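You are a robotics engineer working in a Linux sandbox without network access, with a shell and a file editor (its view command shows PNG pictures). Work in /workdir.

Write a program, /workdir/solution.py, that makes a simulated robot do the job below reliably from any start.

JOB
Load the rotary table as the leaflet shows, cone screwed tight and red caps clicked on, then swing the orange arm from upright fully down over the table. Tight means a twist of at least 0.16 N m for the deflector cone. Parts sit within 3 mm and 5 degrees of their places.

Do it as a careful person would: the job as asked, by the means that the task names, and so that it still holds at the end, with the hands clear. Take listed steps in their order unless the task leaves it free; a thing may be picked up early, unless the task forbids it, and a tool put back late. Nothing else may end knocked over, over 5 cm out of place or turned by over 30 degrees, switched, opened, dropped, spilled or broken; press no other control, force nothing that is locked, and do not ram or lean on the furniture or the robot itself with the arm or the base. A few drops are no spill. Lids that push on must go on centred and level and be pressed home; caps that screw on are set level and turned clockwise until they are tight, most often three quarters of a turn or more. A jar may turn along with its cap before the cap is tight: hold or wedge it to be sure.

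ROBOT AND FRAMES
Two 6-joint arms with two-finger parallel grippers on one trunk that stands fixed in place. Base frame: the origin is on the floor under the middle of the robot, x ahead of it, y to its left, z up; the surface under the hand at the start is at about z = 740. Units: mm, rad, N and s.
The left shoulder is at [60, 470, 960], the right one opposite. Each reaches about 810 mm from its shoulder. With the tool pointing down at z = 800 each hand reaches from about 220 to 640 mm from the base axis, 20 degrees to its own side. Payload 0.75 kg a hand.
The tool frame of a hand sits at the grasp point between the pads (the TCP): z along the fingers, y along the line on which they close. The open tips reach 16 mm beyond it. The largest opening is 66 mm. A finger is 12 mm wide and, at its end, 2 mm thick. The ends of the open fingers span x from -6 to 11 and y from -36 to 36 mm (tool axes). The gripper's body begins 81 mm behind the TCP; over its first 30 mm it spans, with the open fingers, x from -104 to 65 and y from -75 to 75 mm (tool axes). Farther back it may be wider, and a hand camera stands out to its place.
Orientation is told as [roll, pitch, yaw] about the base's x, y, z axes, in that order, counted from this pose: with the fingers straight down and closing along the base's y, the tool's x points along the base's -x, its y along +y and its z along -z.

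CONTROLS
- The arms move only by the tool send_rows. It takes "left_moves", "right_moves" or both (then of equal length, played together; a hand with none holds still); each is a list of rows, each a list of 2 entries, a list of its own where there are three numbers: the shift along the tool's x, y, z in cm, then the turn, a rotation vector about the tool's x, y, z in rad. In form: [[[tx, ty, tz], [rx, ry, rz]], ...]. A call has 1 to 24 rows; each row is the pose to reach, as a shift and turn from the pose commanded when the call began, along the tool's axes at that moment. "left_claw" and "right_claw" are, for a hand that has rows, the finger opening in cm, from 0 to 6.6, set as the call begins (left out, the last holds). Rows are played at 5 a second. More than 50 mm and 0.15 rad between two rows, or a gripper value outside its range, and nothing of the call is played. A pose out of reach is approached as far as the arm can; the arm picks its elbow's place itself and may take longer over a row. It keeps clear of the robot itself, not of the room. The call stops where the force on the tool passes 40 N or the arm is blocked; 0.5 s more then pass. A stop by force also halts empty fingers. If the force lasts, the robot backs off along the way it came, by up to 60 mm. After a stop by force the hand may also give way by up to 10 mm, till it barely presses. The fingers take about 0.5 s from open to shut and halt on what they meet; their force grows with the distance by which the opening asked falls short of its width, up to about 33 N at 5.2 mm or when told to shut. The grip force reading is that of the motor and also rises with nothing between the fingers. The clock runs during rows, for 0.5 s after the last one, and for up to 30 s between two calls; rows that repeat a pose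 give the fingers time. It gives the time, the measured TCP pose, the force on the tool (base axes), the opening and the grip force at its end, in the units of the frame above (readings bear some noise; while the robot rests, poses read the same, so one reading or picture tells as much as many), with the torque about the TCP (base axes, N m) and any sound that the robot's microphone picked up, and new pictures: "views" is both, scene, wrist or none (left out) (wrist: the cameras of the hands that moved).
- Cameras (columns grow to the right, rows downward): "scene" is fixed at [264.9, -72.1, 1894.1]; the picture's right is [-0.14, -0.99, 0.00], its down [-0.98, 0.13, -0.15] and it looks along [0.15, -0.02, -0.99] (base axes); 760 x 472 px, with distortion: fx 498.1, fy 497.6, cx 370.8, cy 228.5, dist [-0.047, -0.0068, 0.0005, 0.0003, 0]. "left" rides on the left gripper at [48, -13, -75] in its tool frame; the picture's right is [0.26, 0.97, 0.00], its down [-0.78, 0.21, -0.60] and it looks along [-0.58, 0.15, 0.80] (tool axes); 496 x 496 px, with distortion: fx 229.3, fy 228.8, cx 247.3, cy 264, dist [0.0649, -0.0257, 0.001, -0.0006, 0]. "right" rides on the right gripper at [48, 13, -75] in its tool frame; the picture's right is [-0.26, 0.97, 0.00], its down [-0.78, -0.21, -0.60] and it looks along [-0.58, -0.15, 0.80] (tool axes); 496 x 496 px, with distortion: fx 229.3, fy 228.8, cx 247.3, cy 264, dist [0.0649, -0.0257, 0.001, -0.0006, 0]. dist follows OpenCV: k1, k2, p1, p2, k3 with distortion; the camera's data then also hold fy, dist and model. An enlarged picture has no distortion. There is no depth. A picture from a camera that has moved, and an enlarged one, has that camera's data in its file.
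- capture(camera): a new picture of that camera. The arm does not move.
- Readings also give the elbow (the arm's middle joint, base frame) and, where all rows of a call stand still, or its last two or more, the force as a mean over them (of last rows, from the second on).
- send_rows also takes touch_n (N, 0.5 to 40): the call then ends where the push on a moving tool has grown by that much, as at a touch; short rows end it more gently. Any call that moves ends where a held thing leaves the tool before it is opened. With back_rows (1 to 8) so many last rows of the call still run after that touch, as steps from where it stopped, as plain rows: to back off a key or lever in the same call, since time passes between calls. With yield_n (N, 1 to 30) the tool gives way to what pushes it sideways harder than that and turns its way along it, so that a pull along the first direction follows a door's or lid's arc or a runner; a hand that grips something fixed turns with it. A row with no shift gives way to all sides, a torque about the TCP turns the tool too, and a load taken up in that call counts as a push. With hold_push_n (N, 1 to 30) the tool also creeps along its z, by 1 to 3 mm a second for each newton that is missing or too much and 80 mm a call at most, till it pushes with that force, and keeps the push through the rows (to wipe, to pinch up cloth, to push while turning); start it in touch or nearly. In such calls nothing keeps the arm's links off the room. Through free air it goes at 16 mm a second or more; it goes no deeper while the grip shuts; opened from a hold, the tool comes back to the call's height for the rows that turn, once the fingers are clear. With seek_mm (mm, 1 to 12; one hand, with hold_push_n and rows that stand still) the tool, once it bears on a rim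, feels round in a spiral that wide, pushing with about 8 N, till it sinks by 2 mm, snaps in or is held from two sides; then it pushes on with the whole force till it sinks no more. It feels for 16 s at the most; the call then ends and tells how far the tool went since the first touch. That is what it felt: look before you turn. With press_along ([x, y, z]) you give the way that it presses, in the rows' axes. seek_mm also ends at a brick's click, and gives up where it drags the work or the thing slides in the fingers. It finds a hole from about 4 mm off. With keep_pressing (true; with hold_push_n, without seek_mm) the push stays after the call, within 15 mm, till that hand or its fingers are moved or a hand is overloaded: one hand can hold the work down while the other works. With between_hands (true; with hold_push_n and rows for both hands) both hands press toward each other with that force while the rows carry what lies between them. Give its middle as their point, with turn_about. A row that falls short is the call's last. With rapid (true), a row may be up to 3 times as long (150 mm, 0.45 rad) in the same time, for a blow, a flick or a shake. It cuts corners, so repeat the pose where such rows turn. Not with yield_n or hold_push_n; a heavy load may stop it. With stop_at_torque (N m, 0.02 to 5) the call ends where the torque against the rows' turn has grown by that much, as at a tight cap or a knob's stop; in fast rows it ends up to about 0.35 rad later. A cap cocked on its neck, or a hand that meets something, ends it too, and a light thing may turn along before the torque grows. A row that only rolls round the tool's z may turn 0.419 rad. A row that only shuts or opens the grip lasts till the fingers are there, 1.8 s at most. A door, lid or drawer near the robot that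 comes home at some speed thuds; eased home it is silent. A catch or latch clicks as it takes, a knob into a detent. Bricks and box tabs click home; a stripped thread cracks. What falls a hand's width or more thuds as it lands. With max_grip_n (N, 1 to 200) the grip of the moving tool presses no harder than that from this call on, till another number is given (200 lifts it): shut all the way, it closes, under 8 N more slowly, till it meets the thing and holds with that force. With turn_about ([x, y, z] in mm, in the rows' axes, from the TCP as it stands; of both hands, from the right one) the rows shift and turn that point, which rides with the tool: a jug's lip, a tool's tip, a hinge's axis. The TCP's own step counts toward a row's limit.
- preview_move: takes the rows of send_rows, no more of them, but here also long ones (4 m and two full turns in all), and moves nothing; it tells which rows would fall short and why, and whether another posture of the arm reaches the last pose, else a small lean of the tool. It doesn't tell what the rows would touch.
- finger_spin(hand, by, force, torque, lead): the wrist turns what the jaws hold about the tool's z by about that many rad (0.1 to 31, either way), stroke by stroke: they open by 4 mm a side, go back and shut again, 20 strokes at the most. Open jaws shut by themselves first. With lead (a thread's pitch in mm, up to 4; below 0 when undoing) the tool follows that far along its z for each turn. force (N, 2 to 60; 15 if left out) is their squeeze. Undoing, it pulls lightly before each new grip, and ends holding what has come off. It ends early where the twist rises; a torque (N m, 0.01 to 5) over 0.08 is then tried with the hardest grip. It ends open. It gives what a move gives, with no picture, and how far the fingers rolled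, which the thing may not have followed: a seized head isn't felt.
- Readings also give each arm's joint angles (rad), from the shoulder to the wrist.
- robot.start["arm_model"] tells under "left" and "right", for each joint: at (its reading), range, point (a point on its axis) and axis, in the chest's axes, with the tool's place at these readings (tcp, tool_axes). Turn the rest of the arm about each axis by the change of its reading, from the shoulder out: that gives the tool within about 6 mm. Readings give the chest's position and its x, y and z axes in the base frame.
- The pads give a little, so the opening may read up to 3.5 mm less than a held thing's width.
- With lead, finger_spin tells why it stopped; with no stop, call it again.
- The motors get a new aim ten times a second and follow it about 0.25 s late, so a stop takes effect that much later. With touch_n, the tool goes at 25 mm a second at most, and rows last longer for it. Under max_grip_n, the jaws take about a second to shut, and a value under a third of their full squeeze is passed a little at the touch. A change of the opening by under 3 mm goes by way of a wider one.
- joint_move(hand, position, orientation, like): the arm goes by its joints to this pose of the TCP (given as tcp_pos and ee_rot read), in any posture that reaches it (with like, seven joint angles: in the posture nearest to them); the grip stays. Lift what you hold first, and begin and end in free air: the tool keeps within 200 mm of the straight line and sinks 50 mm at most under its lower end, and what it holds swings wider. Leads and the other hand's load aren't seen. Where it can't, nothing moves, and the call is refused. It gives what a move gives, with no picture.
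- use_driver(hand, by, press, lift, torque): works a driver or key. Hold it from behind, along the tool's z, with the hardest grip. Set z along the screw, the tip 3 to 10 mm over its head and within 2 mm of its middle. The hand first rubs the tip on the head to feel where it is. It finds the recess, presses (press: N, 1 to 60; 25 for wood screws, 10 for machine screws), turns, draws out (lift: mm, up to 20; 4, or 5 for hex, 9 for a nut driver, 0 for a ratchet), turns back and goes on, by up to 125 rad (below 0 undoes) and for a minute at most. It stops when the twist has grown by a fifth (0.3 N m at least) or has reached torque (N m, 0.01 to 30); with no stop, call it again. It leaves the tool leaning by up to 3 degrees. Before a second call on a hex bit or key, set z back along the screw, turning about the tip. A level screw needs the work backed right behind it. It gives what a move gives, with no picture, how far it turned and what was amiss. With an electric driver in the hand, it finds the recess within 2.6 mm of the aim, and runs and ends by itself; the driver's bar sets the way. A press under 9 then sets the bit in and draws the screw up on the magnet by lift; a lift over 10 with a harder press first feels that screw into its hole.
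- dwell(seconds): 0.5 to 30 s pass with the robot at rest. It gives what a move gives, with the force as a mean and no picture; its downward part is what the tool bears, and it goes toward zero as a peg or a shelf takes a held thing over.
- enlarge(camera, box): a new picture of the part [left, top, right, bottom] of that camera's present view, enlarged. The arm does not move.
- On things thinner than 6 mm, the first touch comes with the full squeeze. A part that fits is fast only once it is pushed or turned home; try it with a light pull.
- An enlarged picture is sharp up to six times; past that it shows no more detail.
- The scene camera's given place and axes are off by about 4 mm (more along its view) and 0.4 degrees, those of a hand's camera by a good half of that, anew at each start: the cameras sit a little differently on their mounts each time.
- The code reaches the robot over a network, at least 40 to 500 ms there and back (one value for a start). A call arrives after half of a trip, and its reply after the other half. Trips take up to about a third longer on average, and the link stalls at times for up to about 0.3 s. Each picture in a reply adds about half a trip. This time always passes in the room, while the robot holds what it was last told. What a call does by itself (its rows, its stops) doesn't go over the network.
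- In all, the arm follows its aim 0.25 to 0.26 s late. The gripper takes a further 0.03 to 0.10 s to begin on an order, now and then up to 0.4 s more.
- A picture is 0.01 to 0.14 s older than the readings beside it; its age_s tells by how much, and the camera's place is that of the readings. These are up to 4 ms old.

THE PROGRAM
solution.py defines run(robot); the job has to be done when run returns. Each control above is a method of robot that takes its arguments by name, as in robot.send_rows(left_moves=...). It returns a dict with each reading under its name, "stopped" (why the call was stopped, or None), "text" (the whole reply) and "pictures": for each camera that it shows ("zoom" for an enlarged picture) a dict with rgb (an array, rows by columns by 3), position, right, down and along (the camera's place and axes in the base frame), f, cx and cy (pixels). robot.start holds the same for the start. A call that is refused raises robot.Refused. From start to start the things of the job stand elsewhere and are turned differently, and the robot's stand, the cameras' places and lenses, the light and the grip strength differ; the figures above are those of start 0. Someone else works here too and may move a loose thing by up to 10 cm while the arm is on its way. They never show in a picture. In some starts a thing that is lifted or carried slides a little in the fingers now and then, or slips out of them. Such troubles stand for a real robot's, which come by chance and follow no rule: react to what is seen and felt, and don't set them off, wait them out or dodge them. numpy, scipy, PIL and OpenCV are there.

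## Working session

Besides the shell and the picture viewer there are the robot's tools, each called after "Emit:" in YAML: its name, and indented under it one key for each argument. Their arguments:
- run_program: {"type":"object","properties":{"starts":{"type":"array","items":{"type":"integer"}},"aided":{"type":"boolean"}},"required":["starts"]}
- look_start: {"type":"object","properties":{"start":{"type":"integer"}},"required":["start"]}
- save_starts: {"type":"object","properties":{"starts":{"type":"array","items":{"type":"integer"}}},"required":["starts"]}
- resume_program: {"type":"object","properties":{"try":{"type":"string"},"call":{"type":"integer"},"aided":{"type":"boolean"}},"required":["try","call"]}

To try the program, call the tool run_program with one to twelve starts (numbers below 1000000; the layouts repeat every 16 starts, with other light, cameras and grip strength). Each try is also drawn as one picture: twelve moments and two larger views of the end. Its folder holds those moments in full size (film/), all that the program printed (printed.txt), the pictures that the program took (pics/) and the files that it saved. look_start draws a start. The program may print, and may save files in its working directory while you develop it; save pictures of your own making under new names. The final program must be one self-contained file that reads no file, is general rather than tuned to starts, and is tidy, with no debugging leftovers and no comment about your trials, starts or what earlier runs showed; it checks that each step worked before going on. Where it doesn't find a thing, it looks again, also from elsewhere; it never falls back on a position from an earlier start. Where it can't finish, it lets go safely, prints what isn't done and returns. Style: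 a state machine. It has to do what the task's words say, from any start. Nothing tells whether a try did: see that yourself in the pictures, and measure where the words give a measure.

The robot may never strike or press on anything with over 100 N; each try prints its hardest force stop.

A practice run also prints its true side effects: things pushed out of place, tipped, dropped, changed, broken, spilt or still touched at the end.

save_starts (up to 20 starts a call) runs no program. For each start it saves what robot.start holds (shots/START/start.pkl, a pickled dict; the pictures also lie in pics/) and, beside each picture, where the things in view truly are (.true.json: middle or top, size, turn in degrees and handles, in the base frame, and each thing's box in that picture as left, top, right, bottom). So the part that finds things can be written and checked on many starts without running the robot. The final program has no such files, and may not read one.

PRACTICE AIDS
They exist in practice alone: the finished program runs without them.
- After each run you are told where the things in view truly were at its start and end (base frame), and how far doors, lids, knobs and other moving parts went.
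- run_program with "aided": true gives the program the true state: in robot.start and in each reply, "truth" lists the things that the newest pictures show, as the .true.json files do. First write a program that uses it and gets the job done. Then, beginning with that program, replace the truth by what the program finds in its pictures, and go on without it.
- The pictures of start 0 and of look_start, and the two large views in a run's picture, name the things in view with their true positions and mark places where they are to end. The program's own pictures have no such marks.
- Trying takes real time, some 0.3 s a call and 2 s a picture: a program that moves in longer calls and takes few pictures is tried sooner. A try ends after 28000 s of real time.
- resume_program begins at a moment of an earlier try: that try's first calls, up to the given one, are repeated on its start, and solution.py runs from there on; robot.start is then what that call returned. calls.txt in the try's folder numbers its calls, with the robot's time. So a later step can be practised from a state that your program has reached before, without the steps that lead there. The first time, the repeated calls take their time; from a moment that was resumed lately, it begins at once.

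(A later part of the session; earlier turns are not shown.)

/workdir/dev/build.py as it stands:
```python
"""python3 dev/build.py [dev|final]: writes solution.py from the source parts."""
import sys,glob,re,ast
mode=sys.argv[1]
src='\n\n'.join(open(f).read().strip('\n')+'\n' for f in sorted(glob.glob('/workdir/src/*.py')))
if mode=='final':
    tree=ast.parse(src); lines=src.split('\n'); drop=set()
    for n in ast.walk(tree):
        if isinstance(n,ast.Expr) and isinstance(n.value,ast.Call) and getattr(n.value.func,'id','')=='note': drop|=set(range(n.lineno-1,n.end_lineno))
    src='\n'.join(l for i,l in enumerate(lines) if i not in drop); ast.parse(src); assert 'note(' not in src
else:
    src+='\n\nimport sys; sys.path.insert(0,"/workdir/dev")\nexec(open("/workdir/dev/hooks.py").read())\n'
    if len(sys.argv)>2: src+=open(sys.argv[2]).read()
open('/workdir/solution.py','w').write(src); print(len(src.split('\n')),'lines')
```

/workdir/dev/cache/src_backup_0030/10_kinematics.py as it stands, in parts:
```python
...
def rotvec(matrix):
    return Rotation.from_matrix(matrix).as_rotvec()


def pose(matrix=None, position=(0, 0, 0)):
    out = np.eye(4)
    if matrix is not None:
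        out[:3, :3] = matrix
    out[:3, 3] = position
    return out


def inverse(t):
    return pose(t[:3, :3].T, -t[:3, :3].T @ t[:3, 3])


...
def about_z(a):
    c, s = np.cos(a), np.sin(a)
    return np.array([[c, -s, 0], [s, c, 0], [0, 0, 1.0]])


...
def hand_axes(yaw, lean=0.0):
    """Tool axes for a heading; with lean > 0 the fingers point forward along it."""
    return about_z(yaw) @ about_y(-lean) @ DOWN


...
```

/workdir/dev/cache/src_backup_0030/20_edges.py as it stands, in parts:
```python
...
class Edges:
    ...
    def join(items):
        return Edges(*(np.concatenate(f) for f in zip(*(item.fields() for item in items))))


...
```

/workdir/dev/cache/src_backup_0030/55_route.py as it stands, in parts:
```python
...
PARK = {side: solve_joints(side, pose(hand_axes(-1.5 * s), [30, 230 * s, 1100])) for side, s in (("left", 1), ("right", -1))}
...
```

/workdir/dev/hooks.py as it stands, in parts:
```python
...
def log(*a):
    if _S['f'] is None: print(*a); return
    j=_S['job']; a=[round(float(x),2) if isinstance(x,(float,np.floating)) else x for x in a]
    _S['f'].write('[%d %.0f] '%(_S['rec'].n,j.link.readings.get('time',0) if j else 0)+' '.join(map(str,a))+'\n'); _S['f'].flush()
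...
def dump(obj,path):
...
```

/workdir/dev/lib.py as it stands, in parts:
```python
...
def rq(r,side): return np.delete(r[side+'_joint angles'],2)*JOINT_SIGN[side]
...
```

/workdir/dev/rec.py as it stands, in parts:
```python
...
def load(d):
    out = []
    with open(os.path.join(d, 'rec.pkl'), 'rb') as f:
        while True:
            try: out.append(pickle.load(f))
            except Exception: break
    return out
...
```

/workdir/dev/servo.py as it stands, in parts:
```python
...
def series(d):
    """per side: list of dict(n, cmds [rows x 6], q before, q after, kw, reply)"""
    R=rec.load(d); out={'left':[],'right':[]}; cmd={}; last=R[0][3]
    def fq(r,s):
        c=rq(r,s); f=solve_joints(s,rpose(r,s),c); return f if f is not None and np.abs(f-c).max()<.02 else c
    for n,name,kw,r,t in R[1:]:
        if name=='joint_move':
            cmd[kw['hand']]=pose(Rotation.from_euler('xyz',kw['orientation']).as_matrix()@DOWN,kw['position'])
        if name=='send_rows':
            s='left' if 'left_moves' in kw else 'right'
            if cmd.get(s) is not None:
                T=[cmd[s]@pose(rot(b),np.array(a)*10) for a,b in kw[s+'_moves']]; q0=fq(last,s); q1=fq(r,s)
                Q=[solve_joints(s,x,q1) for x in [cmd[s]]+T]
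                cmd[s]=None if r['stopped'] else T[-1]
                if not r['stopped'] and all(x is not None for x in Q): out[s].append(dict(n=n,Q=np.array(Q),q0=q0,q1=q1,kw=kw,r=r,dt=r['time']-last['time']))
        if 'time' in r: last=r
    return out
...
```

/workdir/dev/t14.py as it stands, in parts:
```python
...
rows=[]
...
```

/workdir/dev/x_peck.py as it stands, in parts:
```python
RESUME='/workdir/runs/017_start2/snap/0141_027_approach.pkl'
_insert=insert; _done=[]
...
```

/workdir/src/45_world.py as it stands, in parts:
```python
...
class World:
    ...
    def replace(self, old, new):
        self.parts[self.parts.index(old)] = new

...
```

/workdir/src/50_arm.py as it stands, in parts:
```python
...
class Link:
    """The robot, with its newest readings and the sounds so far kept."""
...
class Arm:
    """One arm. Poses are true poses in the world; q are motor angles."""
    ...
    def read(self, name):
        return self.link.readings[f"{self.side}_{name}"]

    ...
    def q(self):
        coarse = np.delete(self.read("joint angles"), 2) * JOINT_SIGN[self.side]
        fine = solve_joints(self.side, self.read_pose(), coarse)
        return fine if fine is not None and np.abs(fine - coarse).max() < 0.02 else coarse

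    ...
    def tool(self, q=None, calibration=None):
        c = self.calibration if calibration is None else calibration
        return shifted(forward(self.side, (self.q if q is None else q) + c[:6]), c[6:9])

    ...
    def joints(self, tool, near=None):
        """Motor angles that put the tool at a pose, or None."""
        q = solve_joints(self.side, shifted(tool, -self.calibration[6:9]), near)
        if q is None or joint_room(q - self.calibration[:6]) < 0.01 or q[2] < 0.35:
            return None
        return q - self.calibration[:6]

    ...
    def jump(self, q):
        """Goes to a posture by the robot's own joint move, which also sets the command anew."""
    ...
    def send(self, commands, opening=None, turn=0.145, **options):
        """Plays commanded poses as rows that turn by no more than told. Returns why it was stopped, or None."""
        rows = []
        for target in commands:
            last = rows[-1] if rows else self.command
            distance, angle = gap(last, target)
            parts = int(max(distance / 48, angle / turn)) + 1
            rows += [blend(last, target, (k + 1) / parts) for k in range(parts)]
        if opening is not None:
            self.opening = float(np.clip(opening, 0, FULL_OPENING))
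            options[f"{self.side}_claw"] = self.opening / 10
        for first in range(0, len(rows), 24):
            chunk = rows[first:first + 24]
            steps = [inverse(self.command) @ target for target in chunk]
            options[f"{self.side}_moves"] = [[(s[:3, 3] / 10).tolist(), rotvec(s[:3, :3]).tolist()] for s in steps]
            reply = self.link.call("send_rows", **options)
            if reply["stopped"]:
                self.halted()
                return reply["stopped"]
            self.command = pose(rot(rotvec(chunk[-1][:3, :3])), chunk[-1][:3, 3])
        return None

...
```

View /workdir/runs/021_start14/film.png

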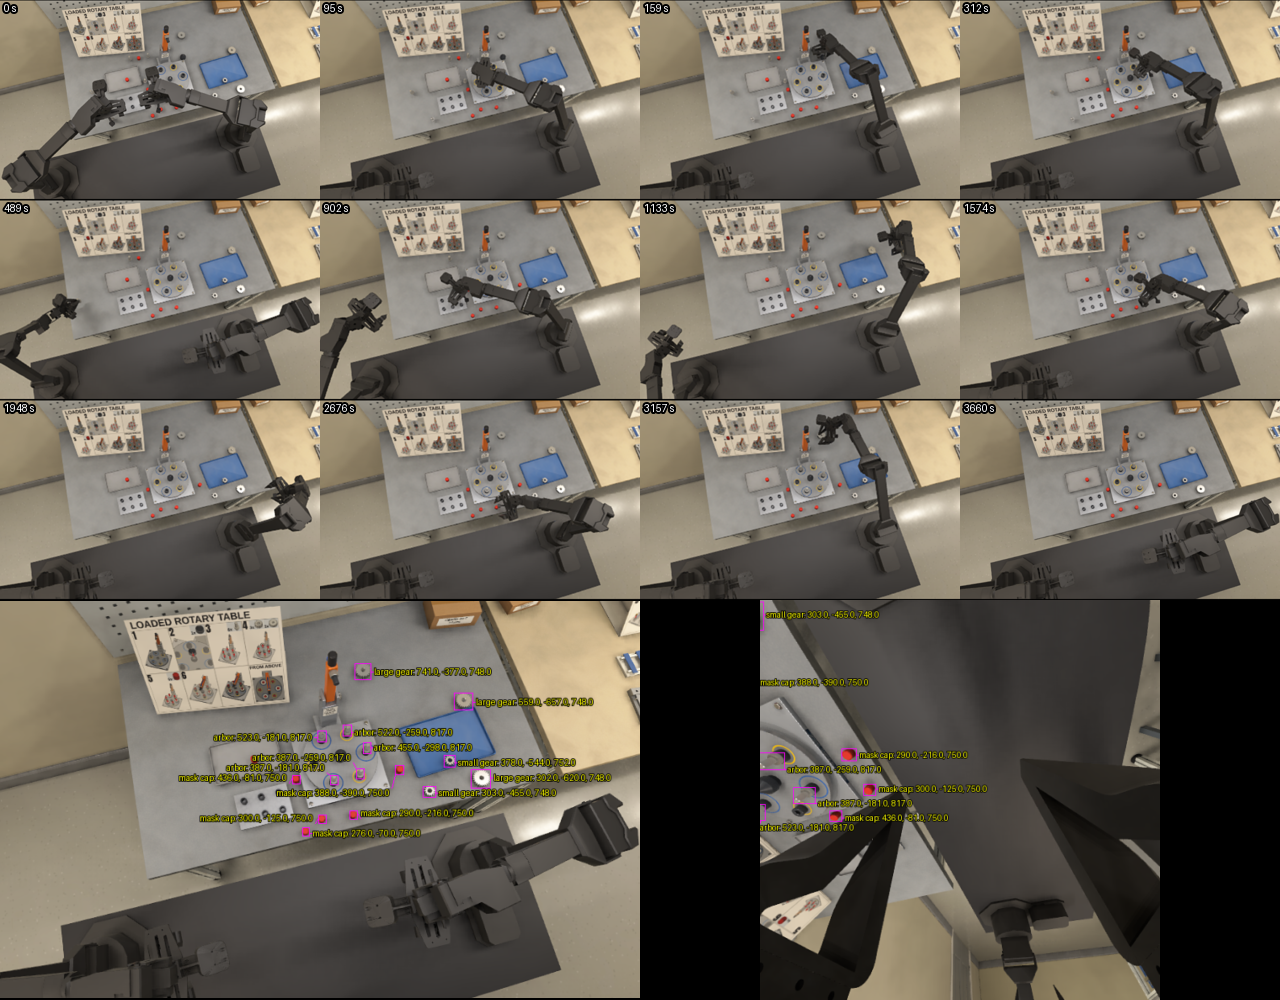

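```bash
cd /workdir/dev; cat rec.py | head -50; grep -v ' there ' ../runs/021_start14/log.txt | sed -n 128,146p | sed 's/  */ /g' | cut -c1-170; python3 - <<'E'
from lib import *
R=rec.load('/workdir/runs/021_start14')
for n in range(201,217):
    e=R[n]; r=e[3]
    k=e[2]; rows=k.get('left_moves') or k.get('right_moves') or []
    print(n,e[1],len(rows),'L' if 'left_moves' in k else '', r.get('time'),r.get('stopped'),np.array(r.get('left_tcp_pos',0)),rq(r,'left') if 'left_joint angles' in r else '',np.array(rows[-1][0])*10 if rows else '')
    t=r['text']; print('     ',t[:t.find('time:')][:400].replace('\n',' | ')) if e[1]=='send_rows' else 0
E
```

```text
"""Dev only: wraps the robot, records every call and reply."""
import pickle, time, os
class Rec:
    def __init__(s, robot):
        s.r = robot; s.start = robot.start; s.Refused = robot.Refused; s.n = 0
        s.f = open('rec.pkl', 'wb'); s.t0 = time.time()
        s._dump('start', {}, robot.start)
    def _dump(s, name, kw, rep):
        d = {k: v for k, v in rep.items() if k != 'pictures'}
        d['pictures'] = {c: {k: v for k, v in p.items() if k != 'rgb'} for c, p in rep.get('pictures', {}).items()}
        files = sorted(os.listdir('pics')) if d['pictures'] else []
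        for c in d['pictures']:
            m = [f for f in files if f.endswith('_%s.png' % c)]
            d['pictures'][c]['file'] = max(m, key=lambda f: int(f.split('_')[0])) if m else None
        pickle.dump((s.n, name, kw, d, time.time() - s.t0), s.f); s.f.flush()
    def __getattr__(s, name):
        fn = getattr(s.r, name)
        def call(**kw):
            rep = fn(**kw); s.n += 1
            s._dump(name, kw, rep)
            return rep
        return call
def load(d):
    out = []
    with open(os.path.join(d, 'rec.pkl'), 'rb') as f:
        while True:
            try: out.append(pickle.load(f))
            except Exception: break
    return out
def pic(d, e, cam=None):
    import cv2
    ps = e[3]['pictures']; p = dict(ps[cam] if cam else list(ps.values())[0])
    p['rgb'] = cv2.imread(os.path.join(d, 'pics', p['file']))[:, :, ::-1].copy()
    return p
[190 381] at [-0.59 -1.12 -3.12]
[192 385] CARRY 
[194 394] AIM 
[195 394] in hand arbor score 0.38 at [ 67. -39.7 70.5] moved [-0.18 0.35 -0.24] turn 0.2 tilt 0.2 zoom 2.1
[195 394] offset [0.05 0.71 0.16] share 0.61 n 190
[195 394] PLACE 
[196 396] halt [-0.04 -0.04 20.3 ] [0. 0. 0.]
[197 398] off [-0.65 0.17 10.13] [1.3, 1.1, 2.7] 10.8
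[199 400] off [-0.09 -0.6 0.07] [4.8, 3.1, 13.1] 10.8
[202 405] CHECK 
[203 405] offset [-0.11 0.74 -0.16] share 0.71 n 128
[203 405] on slot arbor score 0.34 at [ 67.1 -38.8 29.6] moved [-0.32 -0.48 0.29] turn 0.3 tilt 0.3 zoom 2.8
[203 405] CHOOSE 
[203 405] APPROACH left arbor at [ 43. 463. -19.] tilt 0 -> slot[ 0. 78. 1.] cost 5.4 room 33.4 lean 1.00
[206 416] locate arbor score 0.44 at [ 42. 462.5 -19.6] moved [-0.71 -0.25 -0.09] turn 0.0 tilt 0.0 zoom 2.9
[206 416] PICK 
[211 424] at [-1.31 2.42 -2. ]
[213 427] CARRY 
[214 429] AIM 
201 send_rows 3  403.3 None [  28.1  227.5 1100.2] [-1.71 -0.37  1.81  0.01  1.7  -0.21] [0. 0. 0.]
      
202 send_rows 6  405.2 None [  28.1  227.5 1100.2] [-1.71 -0.37  1.81  0.01  1.7  -0.21] [-29.63  -5.74 -51.68]
      
203 enlarge 0  None None 0  
204 send_rows 23  411.7 None [  28.1  227.5 1100.2] [-1.71 -0.37  1.81  0.01  1.7  -0.21] [-248.25  470.43 -115.42]
      
205 send_rows 17 L 415.9 None [489.7 250.8 830.7] [-0.45  0.43  2.23  0.14 -0.49 -0.08] [ -6.84 466.54 268.91]
      
206 enlarge 0  None None 0  
207 send_rows 6 L 418.3 None [491.  250.3 807.7] [-0.45  0.5   2.22  0.11 -0.55 -0.06] [16.2  -3.39 14.45]
      
208 send_rows 2 L 419.4 None [491.5 249.3 807.7] [-0.45  0.5   2.22  0.11 -0.55 -0.06] [-0.35 -0.74  0.76]
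      
209 send_rows 6 L 421.3 None [490.3 249.6 783.7] [-0.45  0.58  2.2   0.1  -0.62 -0.05] [20.68  0.93 12.42]
      
210 send_rows 2 L 422.4 None [489.5 248.1 782.1] [-0.45  0.59  2.2   0.1  -0.62 -0.05] [ 1.19 -0.88  0.88]
      
211 send_rows 2 L 423.6 None [490.6 250.1 781.4] [-0.45  0.59  2.2   0.11 -0.62 -0.06] [-10.41   3.99  -3.13]
      
212 send_rows 3 L 425.1 None [492.  250.8 783. ] [-0.45  0.59  2.2   0.1  -0.62 -0.05] [0. 0. 0.]
      
213 send_rows 7 L 427.2 None [488.9 248.4 830.8] [-0.45  0.42  2.23  0.13 -0.48 -0.08] [-35.27  -4.02 -29.88]
      
214 send_rows 13 L 429.1 None [511.1 113.9 871. ] [-0.67  0.5   1.79  0.21 -0.01 -0.26] [-113.54 -351.8   108.83]
      
215 enlarge 0  None None 0  
216 send_rows 24 L 430.7 None [511.5 113.5 871.1] [-0.67  0.5   1.78  0.22 -0.01 -0.28] [ 30.36 206.59 -42.36]
      
```

```bash
cd /workdir/dev; python3 - <<'E'
from lib import *
R=rec.load('/workdir/runs/021_start14')
for n in (211,214,216):
    e=R[n]; r=e[3]; print(n,[k for k in r if not k.startswith(('left_','right_'))]); print('\n'.join(l for l in r['text'].split('\n') if not l.startswith(('left_','right_','chest'))))
print(np.array([np.r_[a,b] for a,b in R[214][2]['left_moves']]))
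import collections,re
C=collections.Counter()
for d in glob.glob('/workdir/runs/02[01]_start*')+['/workdir/runs/017_start2']:
    for e in rec.load(d):
        for l in e[3].get('text','').split('\n'):
            if l and not l.startswith(('left_','right_','chest','time')): C[e[1]+' '+re.sub(r'[-\d.]+','#',l)[:260]]+=1
for k,v in C.most_common(): print(v,k)
E
```

```text
211 ['stopped', 'text', 'time', "left joints allow a turn about the tool's z of", 'chest position', 'chest axes', 'pictures']
time: 423.6
left joints allow a turn about the tool's z of: [3.142, -2.967]
214 ['stopped', 'text', 'time', 'left hand out of reach, approached as far as the arm can', "left joints allow a turn about the tool's z of", 'chest position', 'chest axes', 'pictures']
time: 429.1
left hand out of reach, approached as far as the arm can: row 5 (row 5: the arm can't take that pose from this posture; short by 9.0 mm and 0.0 rad)
left joints allow a turn about the tool's z of: [4.712, -5.061]
216 ['stopped', 'text', 'time', 'left hand out of reach, approached as far as the arm can', "left joints allow a turn about the tool's z of", 'chest position', 'chest axes', 'pictures']
time: 430.7
left hand out of reach, approached as far as the arm can: row 1 (row 1: the arm can't take that pose from this posture; short by 39.0 mm and 0.035 rad)
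left joints allow a turn about the tool's z of: [5.061, -4.712]
[[ -2.04  -0.12  -0.98   0.    -0.01   0.  ]
 [ -5.36  -0.78  -2.5    0.01  -0.     0.  ]
 [ -5.78  -4.12   0.88   0.06   0.06   0.01]
 [ -7.11  -7.72   3.52   0.1    0.09   0.03]
 [ -8.3  -11.55   5.88   0.11   0.12   0.04]
 [ -9.39 -15.6    7.9    0.11   0.13   0.05]
 [-10.38 -19.85   9.5    0.1    0.13   0.06]
 [-11.28 -24.28  10.56   0.07   0.12   0.06]
 [-12.09 -28.83  10.94   0.03   0.08   0.04]
 [-12.75 -33.4   10.47  -0.01   0.02   0.01]
 [-12.61 -35.18  10.26  -0.03  -0.01  -0.02]
 [-11.35 -35.18  10.88  -0.02  -0.01  -0.01]
 [-11.35 -35.18  10.88  -0.02  -0.01  -0.01]]
1930 send_rows right joints allow a turn about the tool's z of: [#, #]
814 enlarge # times; it has an f, cx and cy of its own
415 send_rows stops so far: #, the hardest at # N
308 send_rows left joints allow a turn about the tool's z of: [#, #]
26 capture taken
18 send_rows heard: snap
9 send_rows left hand out of reach, approached as far as the arm can: row # (row #: joint # at its end (# is at the shoulder); short by # mm and # rad)
8 send_rows right hand out of reach, approached as far as the arm can: row # (row #: joint # at its end (# is at the shoulder); short by # mm and # rad)
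8 send_rows right hand out of reach, approached as far as the arm can: row # (row #: the arm is stretched; short by # mm and # rad)
6 send_rows right hand out of reach, approached as far as the arm can: row # (row #: the arm would meet the robot's body; short by # mm and # rad)
5 send_rows stopped in row # (right hand): the torque grew by the amount asked; the commanded pose is now the measured one
5 send_rows left hand out of reach, approached as far as the arm can: row # (row #: the arm is stretched; short by # mm and # rad)
4 send_rows left hand out of reach, approached as far as the arm can: row # (row #: the arm can't take that pose from this posture; short by # mm and # rad)
3 joint_move stops so far: #, the hardest at # N
2 send_rows the left forearm leant on something, up to # N
2 send_rows stopped in row # (right hand): the force on the tool passed its limit at # N (the readings are from after the stop); the commanded pose is now the measured one
1 send_rows heard: thud, thud
1 send_rows stopped in row # (left hand): the force on the tool passed its limit at # N (the readings are from after the stop); the commanded pose is now the measured one
1 joint_move the left forearm leant on something, up to # N
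1 send_rows right hand out of reach, approached as far as the arm can: row # (row #: the arm can't take that pose from this posture; short by # mm and # rad)
1 send_rows stopped in row # (right hand): the held thing left the tool; the commanded pose is now the measured one
```

```bash
cd /workdir/dev; python3 - <<'E'
from lib import *
for d in sorted(glob.glob('/workdir/runs/02[01]_start*'))+['/workdir/runs/017_start2']:
    R=rec.load(d); last=None
    L=open(d+'/log.txt').read().split('\n'); st={}
    for l in L:
        w=l.split()
        if len(w)>2 and w[2].isupper(): st[int(w[0][1:])]=w[2]
    for e in R:
        r=e[3]
        ks=[k for k in r if 'out of reach' in k or 'leant' in k]
        if ks or 'leant' in r.get('text',''):
            side='left' if 'left_moves' in e[2] or e[2].get('hand')=='left' else 'right'; rows=e[2].get(side+'_moves',[])
            print(d[-7:],e[0],st[max(k for k in st if k<e[0])],side[0],len(rows),'dt %.1f'%(r['time']-last['time']),rq(last,side),'->',rq(r,side),str(r[ks[0]] if ks else 'LEANT')[:130].replace('short by','sb').replace('(1 is at the shoulder)',''))
        if 'time' in r: last=r
E
```

```text
start14 214 CARRY l 13 dt 1.9 [-0.45  0.42  2.23  0.13 -0.48 -0.08] -> [-0.67  0.5   1.79  0.21 -0.01 -0.26] row 5 (row 5: the arm can't take that pose from this posture; sb 9.0 mm and 0.0 rad)
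start14 216 PLACE l 24 dt 1.6 [-0.67  0.5   1.79  0.21 -0.01 -0.26] -> [-0.67  0.5   1.78  0.22 -0.01 -0.28] row 1 (row 1: the arm can't take that pose from this posture; sb 39.0 mm and 0.035 rad)
start14 217 PLACE l 23 dt 1.0 [-0.67  0.5   1.78  0.22 -0.01 -0.28] -> [-0.67  0.5   1.78  0.21 -0.01 -0.27] row 1 (row 1: the arm can't take that pose from this posture; sb 4.0 mm and 0.0 rad)
start14 221 PLACE l 15 dt 2.9 [-0.3   0.47  1.78  2.09 -0.33 -1.87] -> [-0.61  0.47  1.81  2.23 -0.02 -2.24] row 11 (row 11: the arm can't take that pose from this posture; sb 8.0 mm and 0.0 rad)
start14 226 PLACE l 24 dt 2.9 [ 0.24  0.4   2.    1.9  -0.83 -1.1 ] -> [ 0.55  1.23  0.26  2.38 -1.7  -1.75] row 7 (row 7: joint 2 at its end ; sb 44.0 mm and 0.017 rad)
start14 228 PLACE l 24 dt 1.6 [ 0.47  0.7   1.42  2.24 -1.17 -1.35] -> [ 0.55  1.22  0.3   2.36 -1.66 -1.73] row 3 (row 3: joint 2 at its end ; sb 25.0 mm and 0.017 rad)
start14 238 SURVEY l 20 dt 3.8 [-0.09  0.29  2.28  1.34 -0.6  -0.79] -> [-0.44 -0.4   2.    3.06 -1.06 -2.52] row 12 (row 12: joint 4 at its end ; sb 13.0 mm and 0.035 rad)
start14 410 SWEEP l 24 dt 4.7 [-0.44 -0.41  2.01  3.05 -1.06 -2.52] -> [ 0.31  0.85  0.3   1.61 -0.3  -1.52] row 19 (row 19: the arm is stretched; sb 29.0 mm and 0.087 rad)
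start14 411 SWEEP l 8 dt 1.1 [ 0.31  0.85  0.3   1.61 -0.3  -1.52] -> [ 0.3   0.85  0.29  1.63 -0.3  -1.54] row 1 (row 1: the arm is stretched; sb 37.0 mm and 0.122 rad)
start14 413 SWEEP l 24 dt 2.5 [ 0.3   0.85  0.29  1.63 -0.3  -1.54] -> [ 0.3   0.84  0.36  1.48 -0.29 -1.38] row 1 (row 1: the arm is stretched; sb 42.0 mm and 0.105 rad)
start14 414 SWEEP l 18 dt 4.1 [ 0.3   0.84  0.36  1.48 -0.29 -1.38] -> [ 0.34 -0.11  2.61  3.   -0.07 -1.38] row 16 (row 16: joint 4 at its end ; sb 8.0 mm and 0.035 rad)
start14 420 SWEEP l 24 dt 3.7 [ 0.34 -0.11  2.62  2.99 -0.07 -1.36] -> [ 0.79  1.23  0.55  2.26 -0.4  -0.67] row 12 (row 12: joint 2 at its end ; sb 35.0 mm and 0.035 rad)
start14 421 SWEEP l 6 dt 1.3 [ 0.79  1.23  0.55  2.26 -0.4  -0.67] -> [ 0.74  1.23  0.52  2.23 -0.7  -0.52] row 3 (row 3: joint 2 at its end ; sb 10.0 mm and 0.052 rad)
start14 423 SWEEP l 24 dt 2.8 [ 0.74  1.23  0.52  2.23 -0.7  -0.52] -> [ 0.86  1.24  0.46  2.05 -0.71 -0.35] row 3 (row 3: joint 2 at its end ; sb 47.0 mm and 0.087 rad)
start14 424 SWEEP l 24 dt 3.8 [ 0.86  1.24  0.46  2.05 -0.71 -0.35] -> [ 0.26 -0.62  2.65  3.06 -0.61 -1.94] row 13 (row 13: joint 4 at its end ; sb 12.0 mm and 0.035 rad)
start14 434 SWEEP l 24 dt 4.4 [ 0.26 -0.63  2.65  3.06 -0.62 -1.94] -> [ 0.97  0.95  0.71  1.48 -0.17 -0.67] row 17 (row 17: the arm is stretched; sb 17.0 mm and 0.07 rad)
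start14 435 SWEEP l 6 dt 1.2 [ 0.97  0.95  0.71  1.48 -0.17 -0.67] -> [ 0.95  1.16  0.27  2.21 -0.4  -1.35] row 2 (row 2: the arm is stretched; sb 19.0 mm and 0.087 rad)
start14 437 SWEEP l 24 dt 5.6 [ 0.95  1.16  0.27  2.21 -0.4  -1.35] -> [ 1.7   1.23  1.29 -0.36 -1.49  0.17] row 15 (row 15: joint 2 at its end ; sb 13.0 mm and 0.035 rad)
start14 438 SWEEP l 24 dt 5.7 [ 1.7   1.23  1.29 -0.36 -1.49  0.17] -> [-0.2   1.09  1.74 -1.19 -1.19  0.9 ] 
start14 439 SURVEY l 0 dt 0.9 [-0.2   1.09  1.74 -1.19 -1.19  0.9 ] -> [-0.2   1.09  1.74 -1.19 -1.2   0.9 ] 
start14 440 SURVEY l 24 dt 5.5 [-0.2   1.09  1.74 -1.19 -1.2   0.9 ] -> [-0.88  0.19  1.89 -0.7   0.14  0.53] 
start14 493 SWEEP r 24 dt 7.9 [ 0.87  0.    2.47  1.3   0.3  -1.56] -> [ 0.99  0.03  2.41  0.7   0.58 -0.23] row 7 (row 7: the arm would meet the robot's body; sb 9.0 mm and 0.087 rad)
start14 495 SWEEP r 24 dt 2.1 [ 0.99  0.03  2.41  0.7   0.58 -0.23] -> [ 0.99  0.03  2.41  0.69  0.59 -0.23] row 1 (row 1: the arm would meet the robot's body; sb 8.0 mm and 0.122 rad)
start14 496 SWEEP r 2 dt 1.0 [ 0.99  0.03  2.41  0.69  0.59 -0.23] -> [ 0.99  0.03  2.41  0.69  0.59 -0.23] row 1 (row 1: the arm would meet the robot's body; sb 13.0 mm and 0.0 rad)
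start14 498 SWEEP r 24 dt 3.5 [ 0.99  0.03  2.41  0.69  0.59 -0.23] -> [ 0.99  0.03  2.41  0.69  0.59 -0.23] row 1 (row 1: the arm would meet the robot's body; sb 35.0 mm and 0.14 rad)
start14 499 SWEEP r 2 dt 0.9 [ 0.99  0.03  2.41  0.69  0.59 -0.23] -> [ 0.99  0.03  2.41  0.69  0.59 -0.23] row 1 (row 1: the arm would meet the robot's body; sb 10.0 mm and 0.0 rad)
start14 501 SWEEP r 20 dt 3.5 [ 0.99  0.03  2.41  0.69  0.59 -0.23] -> [0.91 1.21 0.24 0.24 1.25 1.43] row 9 (row 9: joint 2 at its end ; sb 11.0 mm and 0.035 rad)
start14 503 SWEEP r 24 dt 5.6 [0.91 1.21 0.24 0.24 1.25 1.43] -> [0.89 1.22 0.23 0.25 1.24 1.51] row 1 (row 1: joint 2 at its end ; sb 5.0 mm and 0.052 rad)
start14 504 SWEEP r 6 dt 1.4 [0.89 1.22 0.23 0.25 1.24 1.51] -> [0.92 1.23 0.35 0.14 1.14 1.61] row 3 (row 3: joint 2 at its end ; sb 28.0 mm and 0.017 rad)
start14 506 SWEEP r 21 dt 2.9 [0.92 1.23 0.35 0.14 1.14 1.61] -> [1.08 1.03 0.3  0.68 1.08 1.17] row 7 (row 7: the arm is stretched; sb 19.0 mm and 0.052 rad)
start14 508 SWEEP r 24 dt 3.5 [1.08 1.03 0.3  0.68 1.08 1.17] -> [1.08 1.04 0.27 0.69 1.1  1.18] row 1 (row 1: the arm is stretched; sb 37.0 mm and 0.122 rad)
start14 509 SWEEP r 10 dt 2.2 [1.08 1.04 0.27 0.69 1.1  1.18] -> [1.03 1.14 0.3  0.73 1.12 0.98] row 4 (row 4: joint 2 at its end ; sb 34.0 mm and 0.0 rad)
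start14 511 SWEEP r 24 dt 1.5 [1.03 1.14 0.3  0.73 1.12 0.98] -> [1.03 1.16 0.26 0.72 1.14 1.  ] row 1 (row 1: joint 2 at its end ; sb 47.0 mm and 0.07 rad)
start14 514 SWEEP r 24 dt 4.8 [1.1  0.68 1.08 0.73 0.99 0.39] -> [1.03 1.07 0.34 0.79 1.28 0.91] row 3 (row 3: the arm is stretched; sb 4.0 mm and 0.017 rad)
start14 517 SWEEP r 24 dt 4.7 [1.03 1.09 0.35 0.77 1.22 0.97] -> [0.99 0.66 0.34 2.03 2.02 0.33] row 13 (row 13: the arm is stretched; sb 16.0 mm and 0.052 rad)
start14 518 SWEEP r 5 dt 0.9 [0.99 0.66 0.34 2.03 2.02 0.33] -> [1.   0.71 0.24 2.   1.99 0.32] row 1 (row 1: the arm is stretched; sb 29.0 mm and 0.087 rad)
start14 520 SWEEP r 24 dt 1.5 [1.   0.71 0.24 2.   1.99 0.32] -> [1.   0.72 0.23 2.01 1.99 0.32] row 1 (row 1: the arm is stretched; sb 32.0 mm and 0.122 rad)
start14 524 SWEEP r 9 dt 1.1 [-0.06  0.8   0.89  0.16  1.75 -2.57] -> [-0.05  1.13  0.26  0.16  2.05 -2.53] row 1 (row 1: the arm is stretched; sb 6.0 mm and 0.0 rad)
start14 526 SWEEP r 24 dt 3.4 [-0.05  1.13  0.26  0.16  2.05 -2.53] -> [-0.01  1.13  0.24  0.17  2.09 -2.54] row 1 (row 1: the arm is stretched; sb 23.0 mm and 0.052 rad)
start14 529 SWEEP r 23 dt 3.2 [ 0.01  1.07  0.67  0.17  1.71 -2.58] -> [ 0.02  1.21  0.38  0.15  1.84 -2.58] row 1 (row 1: joint 2 at its end ; sb 30.0 mm and 0.07 rad)
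start14 531 SWEEP r 24 dt 3.6 [ 0.02  1.21  0.38  0.15  1.84 -2.58] -> [ 0.23  1.23  0.29  0.21  1.97 -2.91] row 6 (row 6: joint 2 at its end ; sb 28.0 mm and 0.105 rad)
start14 532 SWEEP r 22 dt 4.7 [ 0.23  1.23  0.29  0.21  1.97 -2.91] -> [ 0.65  0.38  2.19  0.91  1.27 -2.54] row 19 (row 19: the arm would meet the robot's body; sb 22.0 mm and 0.0 rad)
start14 534 SWEEP r 24 dt 3.9 [ 0.65  0.38  2.19  0.91  1.27 -2.54] -> [ 0.38  0.74  1.62  0.05  1.95 -3.06] row 7 (row 7: joint 6 at its end ; sb 24.0 mm and 0.105 rad)
start14 677 APPROACH r 24 dt 8.3 [-0.09  1.01  0.79 -0.62  0.96  0.35] -> [ 0.58  0.03  1.98 -0.06  0.05  0.08] row 21 (row 21: the arm can't take that pose from this posture; sb 28.0 mm and 0.087 rad)
```

```bash
cd /workdir/dev; python3 - <<'E'
from lib import *
for d in sorted(glob.glob('/workdir/runs/02[01]_start*'))+['/workdir/runs/017_start2']:
    R=rec.load(d); last=None
    for e in R:
        r=e[3]
        if 'time' not in r: continue
        if last and e[0]<(215 if d.endswith('14') else 9999):
            for side in ('left','right'):
                a,b=rq(last,side),rq(r,side)
                if a[4]*b[4]<0 or (e[1]=='joint_move' and e[2]['hand']==side and e[0]<150): print(d[-7:],e[0],e[1],side[0],'dt %.1f'%(r['time']-last['time']),a,'->',b, [k for k in r if not k.startswith(('left','right','chest')) and k not in ('stopped','text','time','pictures')])
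        last=r
E
grep -E 'APPROACH|SWEEP|SURVEY|cpu|CALIB' ../runs/021_start14/log.txt | head -32 | sed 's/  */ /g' | cut -c1-130; cat ../src/70_setup.py | sed -n 1,147p
```

```text
_start4 1 joint_move r dt 1.8 [0.87 0.07 1.24 0.   1.84 0.86] -> [ 1.69 -0.36  1.82 -0.    1.71  0.2 ] []
_start4 2 joint_move l dt 1.9 [-0.93  0.39  1.11 -0.    1.66 -0.92] -> [-1.69 -0.36  1.82 -0.    1.7  -0.2 ] []
_start4 107 joint_move r dt 1.8 [ 0.36  0.37  1.69 -0.02  1.1   0.52] -> [ 0.36  0.36  1.69 -0.02  1.1   0.52] []
_start4 185 send_rows r dt 3.5 [ 0.96  1.03  0.88  0.15  0.43 -0.23] -> [ 0.53  0.01  2.56 -0.04 -0.24  0.02] []
_start4 196 send_rows r dt 14.7 [ 0.53 -0.01  2.55  0.01 -0.23 -0.03] -> [ 1.69 -0.38  1.82 -0.    1.71  0.19] []
_start1 1 joint_move r dt 1.7 [0.86 0.03 1.42 0.   1.71 0.86] -> [ 1.69 -0.37  1.82  0.    1.7   0.19] []
_start1 2 joint_move l dt 2.0 [-0.96  0.59  0.79 -0.    1.78 -0.96] -> [-1.69 -0.36  1.81 -0.    1.71 -0.2 ] []
_start1 53 send_rows r dt 5.9 [ 0.56  0.99  0.96 -0.74  0.96  1.45] -> [-0.14  0.17  2.7   0.18 -0.45 -0.07] []
_start1 61 send_rows r dt 15.0 [-0.13  0.18  2.69  0.21 -0.46 -0.1 ] -> [0.11 1.16 0.53 0.25 1.36 1.11] []
_start1 88 joint_move r dt 0.8 [-0.05  1.17  0.75  0.88  1.25  1.5 ] -> [-0.05  1.17  0.75  0.88  1.25  1.5 ] []
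start14 1 joint_move r dt 1.6 [1.05 0.25 1.22 0.   1.68 1.05] -> [ 1.69 -0.36  1.82  0.    1.7   0.2 ] []
start14 2 joint_move l dt 1.6 [-1.05  0.21  1.23  0.    1.71 -1.04] -> [-1.69 -0.36  1.82  0.    1.7  -0.2 ] []
start14 56 send_rows r dt 1.8 [-0.15  0.17  2.31 -0.16  0.    0.2 ] -> [-0.08  0.26  2.56 -0.13 -0.68  0.05] []
start14 64 send_rows r dt 4.7 [-0.09  0.26  2.56 -0.14 -0.68  0.06] -> [ 0.23  0.86  1.05 -0.01  1.23  0.24] []
start14 133 joint_move r dt 1.5 [ 0.57  0.47  1.52 -0.02  1.12  0.51] -> [ 0.57  0.47  1.52 -0.02  1.12  0.51] []
start14 205 send_rows l dt 4.2 [-1.71 -0.37  1.81  0.01  1.7  -0.21] -> [-0.45  0.43  2.23  0.14 -0.49 -0.08] []
_start3 1 joint_move r dt 1.7 [0.88 0.14 1.47 0.   1.55 0.88] -> [ 1.69 -0.36  1.82  0.    1.7   0.19] []
_start3 2 joint_move l dt 1.6 [-1.06  0.3   1.18  0.    1.68 -1.05] -> [-1.7  -0.36  1.82 -0.    1.7  -0.2 ] []
_start3 110 joint_move r dt 1.3 [ 0.38  0.35  1.73 -0.02  1.04  0.52] -> [ 0.38  0.35  1.73 -0.02  1.04  0.52] []
_start3 235 send_rows r dt 6.7 [-0.14  0.93  1.12 -0.12  1.8  -0.13] -> [ 0.54  0.03  2.63  0.04 -0.53 -0.04] []
_start3 246 send_rows r dt 4.1 [ 0.53  0.04  2.66  0.01 -0.56  0.01] -> [ 1.7  -0.38  1.83 -0.    1.7   0.2 ] []
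_start2 1 joint_move r dt 1.7 [0.88 0.14 1.47 0.   1.55 0.88] -> [ 1.69 -0.36  1.82  0.    1.7   0.19] []
_start2 2 joint_move l dt 1.7 [-0.93  0.38  1.13 -0.    1.66 -0.92] -> [-1.69 -0.36  1.82 -0.    1.7  -0.2 ] []
_start2 108 joint_move r dt 1.3 [ 0.59  0.47  1.52 -0.07  1.11  0.71] -> [ 0.6   0.47  1.52 -0.08  1.11  0.71] []
_start2 235 send_rows r dt 1.6 [ 0.61  0.15  1.89 -0.24  0.1   0.2 ] -> [ 0.61  0.38  2.04  0.15 -0.29 -0.18] []
_start2 246 send_rows r dt 6.2 [ 0.61  0.38  2.02  0.1  -0.26 -0.13] -> [ 0.16  0.64  1.43 -0.08  1.05 -0.02] []
_start2 403 send_rows l dt 3.7 [-1.7  -0.37  1.81  0.01  1.7  -0.21] -> [-0.7   0.5   2.23  0.19 -0.57 -0.07] []
_start2 409 send_rows l dt 4.1 [-0.71  0.49  2.24  0.19 -0.56 -0.07] -> [-1.14  1.03  0.75  0.94  0.67 -1.12] []
_start2 430 send_rows l dt 4.5 [-1.14  1.03  0.74  0.96  0.67 -1.13] -> [-0.76  0.5   2.33  0.12 -0.68 -0.01] []
_start2 439 send_rows l dt 4.9 [-0.75  0.5   2.34  0.14 -0.7  -0.03] -> [-1.7  -0.38  1.81  0.    1.71 -0.2 ] []
[17 3] cpu 27
[17 3] CALIBRATE 
[43 102] cpu 14
[43 102] SWEEP 
[46 110] APPROACH right arbor at [188. 87. -20.] tilt 0 -> STOP[ 10. -270. -44.] cost 5.8 room 10.1 lean 1.00
[63 150] APPROACH right cone at [ 136. -124. -31.] tilt 0 -> slot[ 0. 0. 15.] cost 0.1 room 12.6 lean -0.00
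[132 291] APPROACH right arbor at [ 10. -272. -15.] tilt 0 -> slot[ -0. -78. 1.] cost 0.1 room 40.0 lean -0.00
[150 319] APPROACH right arbor at [-122. -66. -19.] tilt 0 -> slot[-68. -39. 1.] cost 0.4 room 17.0 lean -0.00
[166 344] APPROACH right arbor at [ 32. 144. -20.] tilt 0 -> slot[68. 39. 1.] cost 1.2 room 10.4 lean 0.30
[184 370] APPROACH right arbor at [-145. 376. -20.] tilt 0 -> slot[ 68. -39. 1.] cost 3.1 room 26.4 lean 0.55
[203 405] APPROACH left arbor at [ 43. 463. -19.] tilt 0 -> slot[ 0. 78. 1.] cost 5.4 room 33.4 lean 1.00
[237 500] SURVEY 
[248 504] cpu 18
[248 504] APPROACH right arbor at [262. -60. -20.] tilt 0 -> slot[-68. 39. 1.] cost 4.3 room 20.6 lean 0.70
[251 532] SURVEY 
[262 539] cpu 25
[262 539] SWEEP 
[264 573] SWEEP 
[266 578] SWEEP 
[268 585] cpu 4
[268 585] SWEEP 
[270 593] SWEEP 
[272 599] SWEEP 
[274 606] SWEEP 
[276 613] SWEEP 
[278 619] SWEEP 
[280 628] SWEEP 
[283 638] SWEEP 
[285 644] SWEEP 
[287 649] SWEEP 
[290 659] SWEEP 
[293 671] APPROACH right cap at [196. 146. -38.] tilt 0 -> STOP[ -70. -170. -48.] cost 4.8 room 9.3 lean 0.70
# ---------------------------------------------------------------- getting to know the workplace

TILE = np.array([90.0, 180.0])  # half the size of the pieces in which the scene camera's picture is searched
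SQUARE = 60.0  # half the side of the squares that a hand's camera searches
SIGHTINGS = 6


class Overhead:
    """The scene camera, set right by the rotary table."""

    def __init__(self, link):
        self.link = link
        self.lens = None
        self.eye = None

    def look(self, points, zoom=6.0):
        """An enlarged picture round the given world points."""
        pixels = np.clip(self.lens.pixels(apply(inverse(self.eye), points)), 0, self.lens.size)
        low, high = pixels.min(0), pixels.max(0)
        half = max(((high - low) / self.lens.size).max(), 1 / zoom) * self.lens.size / 2
        middle = np.clip((low + high) / 2, half, self.lens.size - half)
        view = self.link.picture("scene", np.r_[middle - half, middle + half])
        view.eye = self.eye
        return view

    def find_table(self, others):
        """The pose of the rotary table, which from then on fixes the world's frame. Other pictures may show where to look."""
        self.lens = self.link.picture("scene")
        self.eye = self.lens.eye
        turns = np.radians(np.arange(-28, 29, 4))
        for view in [self.lens, *others]:
            rough = view.eye @ seek_rings(view, [view.eye], np.array([480, -100, DISC_Z]), 450, turns)
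            if view is not self.lens:
                rough = self.eye @ seek_rings(self.look(apply(rough, circle(190))), [self.eye], rough[:3, 3], 80, turns)
            fit = fit_edges(self.look(apply(rough, circle(125))), lambda eye: RINGS, inverse(self.eye) @ rough,
                            [20, 20, 12, 0.007, 0.007, 0.1], (14, 9, 6, 4, 3, 2, 2))
            if fit.share > 0.35:
                break
        else:
            raise Trouble("the rotary table was not found")
        seen = self.eye @ fit.placed
        ray = seen[:3, 3] - self.eye[:3, 3]
        table = pose(about_z(np.arctan2(seen[1, 0], seen[0, 0])), seen[:3, 3] + ray * (DISC_Z - seen[2, 3]) / ray[2])
        self.eye = self.lens.eye = table @ inverse(fit.placed)
        return table

    def find_fixtures(self, world):
        for fixture in FIXTURES:
            placed = find_fixture(self.lens, fixture, world)
            if placed is None:
                placed = find_fixture(self.look(apply(world.table, box((-250, 400), (-600, 600), (-48, 0)).corners)), fixture, world)
            if placed is not None and not fixture.bulk:
                placed = refine_fixture(self.look(apply(placed, fixture.cloud * 1.3)), fixture, placed)
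            if placed is not None:
                world.add_fixture(fixture, placed)

    def areas(self, world):
        """Enlarged pictures of the rotary table and the bench round it, as (picture, centre, half)."""
        areas = [(self.look(apply(world.table, circle(135))), world.table[:3, 3], (DISC_RADIUS, DISC_RADIUS))]
        for x, y in product((-130, 50, 230), (-360, 0, 360)):
            centre = apply(world.table, [x, y, BENCH_Z - DISC_Z])
            corners = box(*((-h - 25, h + 25) for h in TILE), (0, 48)).corners + centre
            areas.append((self.look(corners), centre, TILE))
        return areas


def sight_table(arm, world, rough):
    """Looks at the rings from the hand and improves the arm's calibration. True if that worked."""
    centre = world.table[:3, 3]
    distance = np.linalg.norm(centre - (arm.tool() @ arm.mount())[:3, 3])
    view = arm.look(centre + circle(125 + 0.12 * distance * rough))
    placed = inverse(view.eye) @ world.table
    scale = max(view.focal[0] / distance, 0.8)
    if rough:
        eyes = [shifted(view.eye, rise * UP) @ pose(rot([pitch, 0, roll]))
                for rise, pitch, roll in product((-30, -15, 0, 15, 30), (-0.09, -0.03, 0.03, 0.09), (-0.07, 0, 0.07))]
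        turns = rotvec(world.table[:3, :3])[2] + np.radians([-7, -3.5, 0, 3.5, 7])
        placed = fit_edges(view, lambda eye: RINGS, seek_rings(view, eyes, centre, 40 + distance // 16 * 2, turns),
                           [20, 20, 20, 0.1, 0.1, 0.1], scale * np.array([8, 6, 5, 4])).placed
    hulls = view.fingers + [hull.moved(placed) for hull in TABLE_KNOBS + TABLE_BULK[1:]]
    fit = fit_edges(view, lambda eye: RINGS, placed, [10, 10, 10, 0.05, 0.05, 0.05], (4 * scale, 2.5 * scale, 3, 2, 2), hulls)
    good = fit.share > 0.45 and fit.count > 110
    note("sight", arm.side, view, fit, world.table, good)
    if good:
        arm.learn(view.q, world.table, fit)
    return good


def viewpoints(arm, points, obstacles, hulls=(), seed=0):
    """Postures with room round the hand from which its camera looks at the points, each with the share of them that it sees."""
    centre = points.mean(0)
    outward = np.arctan2(*(centre - SHOULDER[arm.side])[1::-1])
    fingers = [hull.moved(inverse(arm.mount())) for hull in finger_hulls(FULL_OPENING)]
    low, high = [-2.3, 0.1, 0.0, -0.5, -0.4, -0.9], [2.3, 1.1, 1.0, 0.5, 0.4, 0.9]
    for turn, slant, share, lean, roll, twist in np.random.default_rng(seed).uniform(low, high, (6000, 6)):
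        distance = 190 + 380 * share * slant ** 2
        axes = hand_axes(outward + turn, slant + lean - 0.3) @ rot([roll, 0, 0]) @ about_z(twist)
        eye = centre - distance * (about_z(outward + turn) @ [np.sin(slant), 0, -np.cos(slant)])
        tool = pose(axes, eye - axes @ arm.mount()[:3, 3])
        q = arm.joints(tool)
        if q is not None and q[4] > 0.3 and joint_room(q) > 0.15:
            local = apply(inverse(tool @ arm.mount()), points)
            seen = arm.lens.inside(arm.lens.pixels(local), 40) & (local[:, 2] > 10)
            seen &= ~np.any([hull.hides(np.zeros(3), local, 2) for hull in fingers] + [hull.hides(eye, points) for hull in hulls], axis=0)
            if seen.mean() > 0.3 and min(obstacles.clearance(arm.side, tool, FULL_OPENING), obstacles.arm_clearance(arm.side, q)) >= 39:
                yield q, seen.mean()


def search_squares(world, eye):
    """The workplace in squares, as their middles and the points in them to look at; first those that are hidden from the eye."""
    centre, squares = world.table[:3, 3], []
    for middle in cells(apply(world.table, [50, 0, BENCH_Z - DISC_Z]), (270, 540), SQUARE):
        points = np.array([point + 10 * UP for point in cells(middle, (SQUARE, SQUARE), 6.0) if world.floor(point) < DISC_Z])
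        points = points[np.all([hull.distance(points) > 8 for hull in world.bulk], axis=0)] if len(points) else points
        if len(points) > 10:
            hidden = np.any([hull.hides(eye, points) for hull in world.bulk], axis=0)
            squares.append((hidden.sum() - np.linalg.norm(middle - centre) / 1000, middle, points[hidden] if hidden.sum() > 4 else points))
    squares += [(4, middle, middle + circle(40, 10)) for middle in cells(centre, (DISC_RADIUS, DISC_RADIUS), SQUARE - 5)]
    return [square[1:] for square in sorted(squares, key=lambda square: -square[0])]


def calibrate(arm, world):
    """Shows the rings to the hand's camera from the postures that tell the most. True if enough were seen."""
    def slopes(q):
        placed = inverse(arm.tool(q) @ arm.mount()) @ world.table
        noise = np.repeat([0.4, 0.002], 3) * (np.linalg.norm(placed[:3, 3]) / 220) ** 1.5
        errors = [inverse(world.table) @ arm.tool(q, c) @ arm.mount(c) @ placed
                  for c in arm.calibration + np.diag(CALIBRATION_SIGMA) / 100]
        return np.array([np.r_[e[:3, 3], rotvec(e[:3, :3])] / noise * 100 for e in errors]).T

    def worth(choice):
        q, slope = choice
        return np.linalg.slogdet(known + slope.T @ slope)[1] - 0.5 * np.abs(q - arm.q).max()

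    obstacles = world.obstacles(floor=BENCH_Z + 95)
    postures = (q for q, share in viewpoints(arm, apply(world.table, SOCKETS), obstacles) if share > 0.8)
    choices = [(q, slopes(q)) for q in islice(postures, 150)]
    known = np.eye(len(CALIBRATION_SIGMA))
    for _ in range(2 * SIGHTINGS):
        if len(arm.sightings) >= SIGHTINGS or not choices:
            break
        choices.sort(key=worth)
        q, slope = choices.pop()
        route = plan_route(arm, obstacles, q, FULL_OPENING, margin=38.0 if len(arm.sightings) < 2 else 24.0)
        if route and not arm.follow(*route, FULL_OPENING, rest=2) and sight_table(arm, world, len(arm.sightings) < 3):
            known = known + slope.T @ slope
    return len(arm.sightings) >= 4
```

```bash
cd /workdir
cat > dev/x_body.py <<'E'

def run(robot):
    import pickle
    link=Link(robot); arms=[Arm(link,s) for s in ('right','left')]; rng=np.random.default_rng(1); out=[]
    for a in arms: a.jump(PARK[a.side])
    for a in arms:
        s=1 if a.side=='left' else -1
        a.jump(np.array([-0.6*s,0.3,1.6,0,1.2,0]))
        n=0
        while n<(220 if s<0 else 60):
            y=s*rng.uniform(-150,750); 
            if rng.uniform()<.7: p0=np.array([340,y,rng.uniform(750,860)]); d=np.array([-8,0,0.])
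            else: p0=np.array([rng.uniform(100,260),y,960]); d=np.array([0,0,-8.])
            out_=np.arctan2(p0[1]-470*s,p0[0]-60)
            R_=hand_axes(out_+rng.uniform(-.8,.8),rng.uniform(-.5,1.1))@about_z(rng.uniform(-2.5,2.5))
            T=[pose(R_,p0+k*d) for k in range(22)]
            Q=[a.joints(t) for t in T]
            if any(q is None or q[4]<.25 for q in Q): continue
            mid=a.tool((Q[0]+a.q)/2+np.array([0,-.1,-.1,0,0,0])); T=[mid]+T
            steps=[inverse(a.command)@t for t in T]
            try: r=robot.preview_move(**{a.side+'_moves':[[(t[:3,3]/10).tolist(),rotvec(t[:3,:3]).tolist()] for t in steps]})
            except robot.Refused as e: print('ref',str(e)[:80]); n+=5; continue
            out.append((a.side,Q,r['text'])); n+=1
        a.jump(PARK[a.side])
    pickle.dump(out,open('body.pkl','wb')); print(out[0][2][:500]); print(out[1][2][:500])
E
python3 dev/build.py dev dev/x_body.py
```

```text
2535 lines
```

Emit:
run_program:
  starts: [2]

```text
start 2: the program ran to its end; ended at 34 s after 286 calls; force stops 0; side effects: none; picture: runs/022_start2/film.png
truly, at the start (base frame, mm): arbor middle [523.0, 127.0, 772.0], turned 3.0 degrees; large gear middle [576.0, -523.0, 748.0], turned -15.0 degrees; arbor middle [349.0, -72.0, 768.0], turned 42.0 degrees; small gear middle [305.0, -655.0, 748.0], turned 120.0 degrees; arbor middle [285.0, -21.0, 768.0], turned 174.0 degrees; large gear middle [312.0, -354.0, 748.0], turned 127.0 degrees; arbor middle [287.0, 141.0, 768.0], turned 131.0 degrees; small gear middle [289.0, -269.0, 748.0], turned 128.0 degrees; arbor middle [647.0, -127.0, 768.0], turned 10.0 degrees; large gear middle [546.0, -408.0, 748.0], turned -133.0 degrees; arbor middle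 [558.0, 197.0, 768.0], turned -142.0 degrees; small gear middle [455.0, -611.0, 752.0], turned 57.0 degrees; mask cap middle [528.0, 32.0, 754.0], turned -124.0 degrees; mask cap middle [672.0, 87.0, 750.0], turned 137.0 degrees; mask cap middle [636.0, 174.0, 750.0], turned -54.0 degrees; mask cap middle [421.0, 145.0, 750.0], turned 124.0 degrees
truly, at the end (base frame, mm): arbor middle [523.0, 127.0, 772.0], turned 3.0 degrees; large gear middle [576.0, -523.0, 748.0], turned -15.0 degrees; arbor middle [349.0, -72.0, 768.0], turned 42.0 degrees; small gear middle [305.0, -655.0, 748.0], turned 120.0 degrees; arbor middle [285.0, -21.0, 768.0], turned 174.0 degrees; large gear middle [312.0, -354.0, 748.0], turned 127.0 degrees; arbor middle [287.0, 141.0, 768.0], turned 131.0 degrees; small gear middle [289.0, -269.0, 748.0], turned 128.0 degrees; arbor middle [647.0, -127.0, 768.0], turned 10.0 degrees; large gear middle [546.0, -408.0, 748.0], turned -133.0 degrees; arbor middle [558.0, 197.0, 768.0], turned -142.0 degrees; small gear middle [455.0, -611.0, 752.0], turned 57.0 degrees; mask cap middle [528.0, 32.0, 754.0], turned -124.0 degrees; mask cap middle [672.0, 87.0, 750.0], turned 137.0 degrees; mask cap middle [636.0, 174.0, 750.0], turned -54.0 degrees; mask cap middle [421.0, 145.0, 750.0], turned 124.0 degrees
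right hand would fall short: row 16, 17, 18, 19, 20, 21, 22, 23 (row 16: the arm would meet the robot's body; short by 5.0 mm and 0.0 rad; no clear posture reaches the last pose from here)
right hand would fall short: row 17, 18, 19, 20, 21, 22, 23 (row 17: the arm would meet the robot's body; short by 9.0 mm and 0.0 rad; no clear posture reaches the last pose from here)
```

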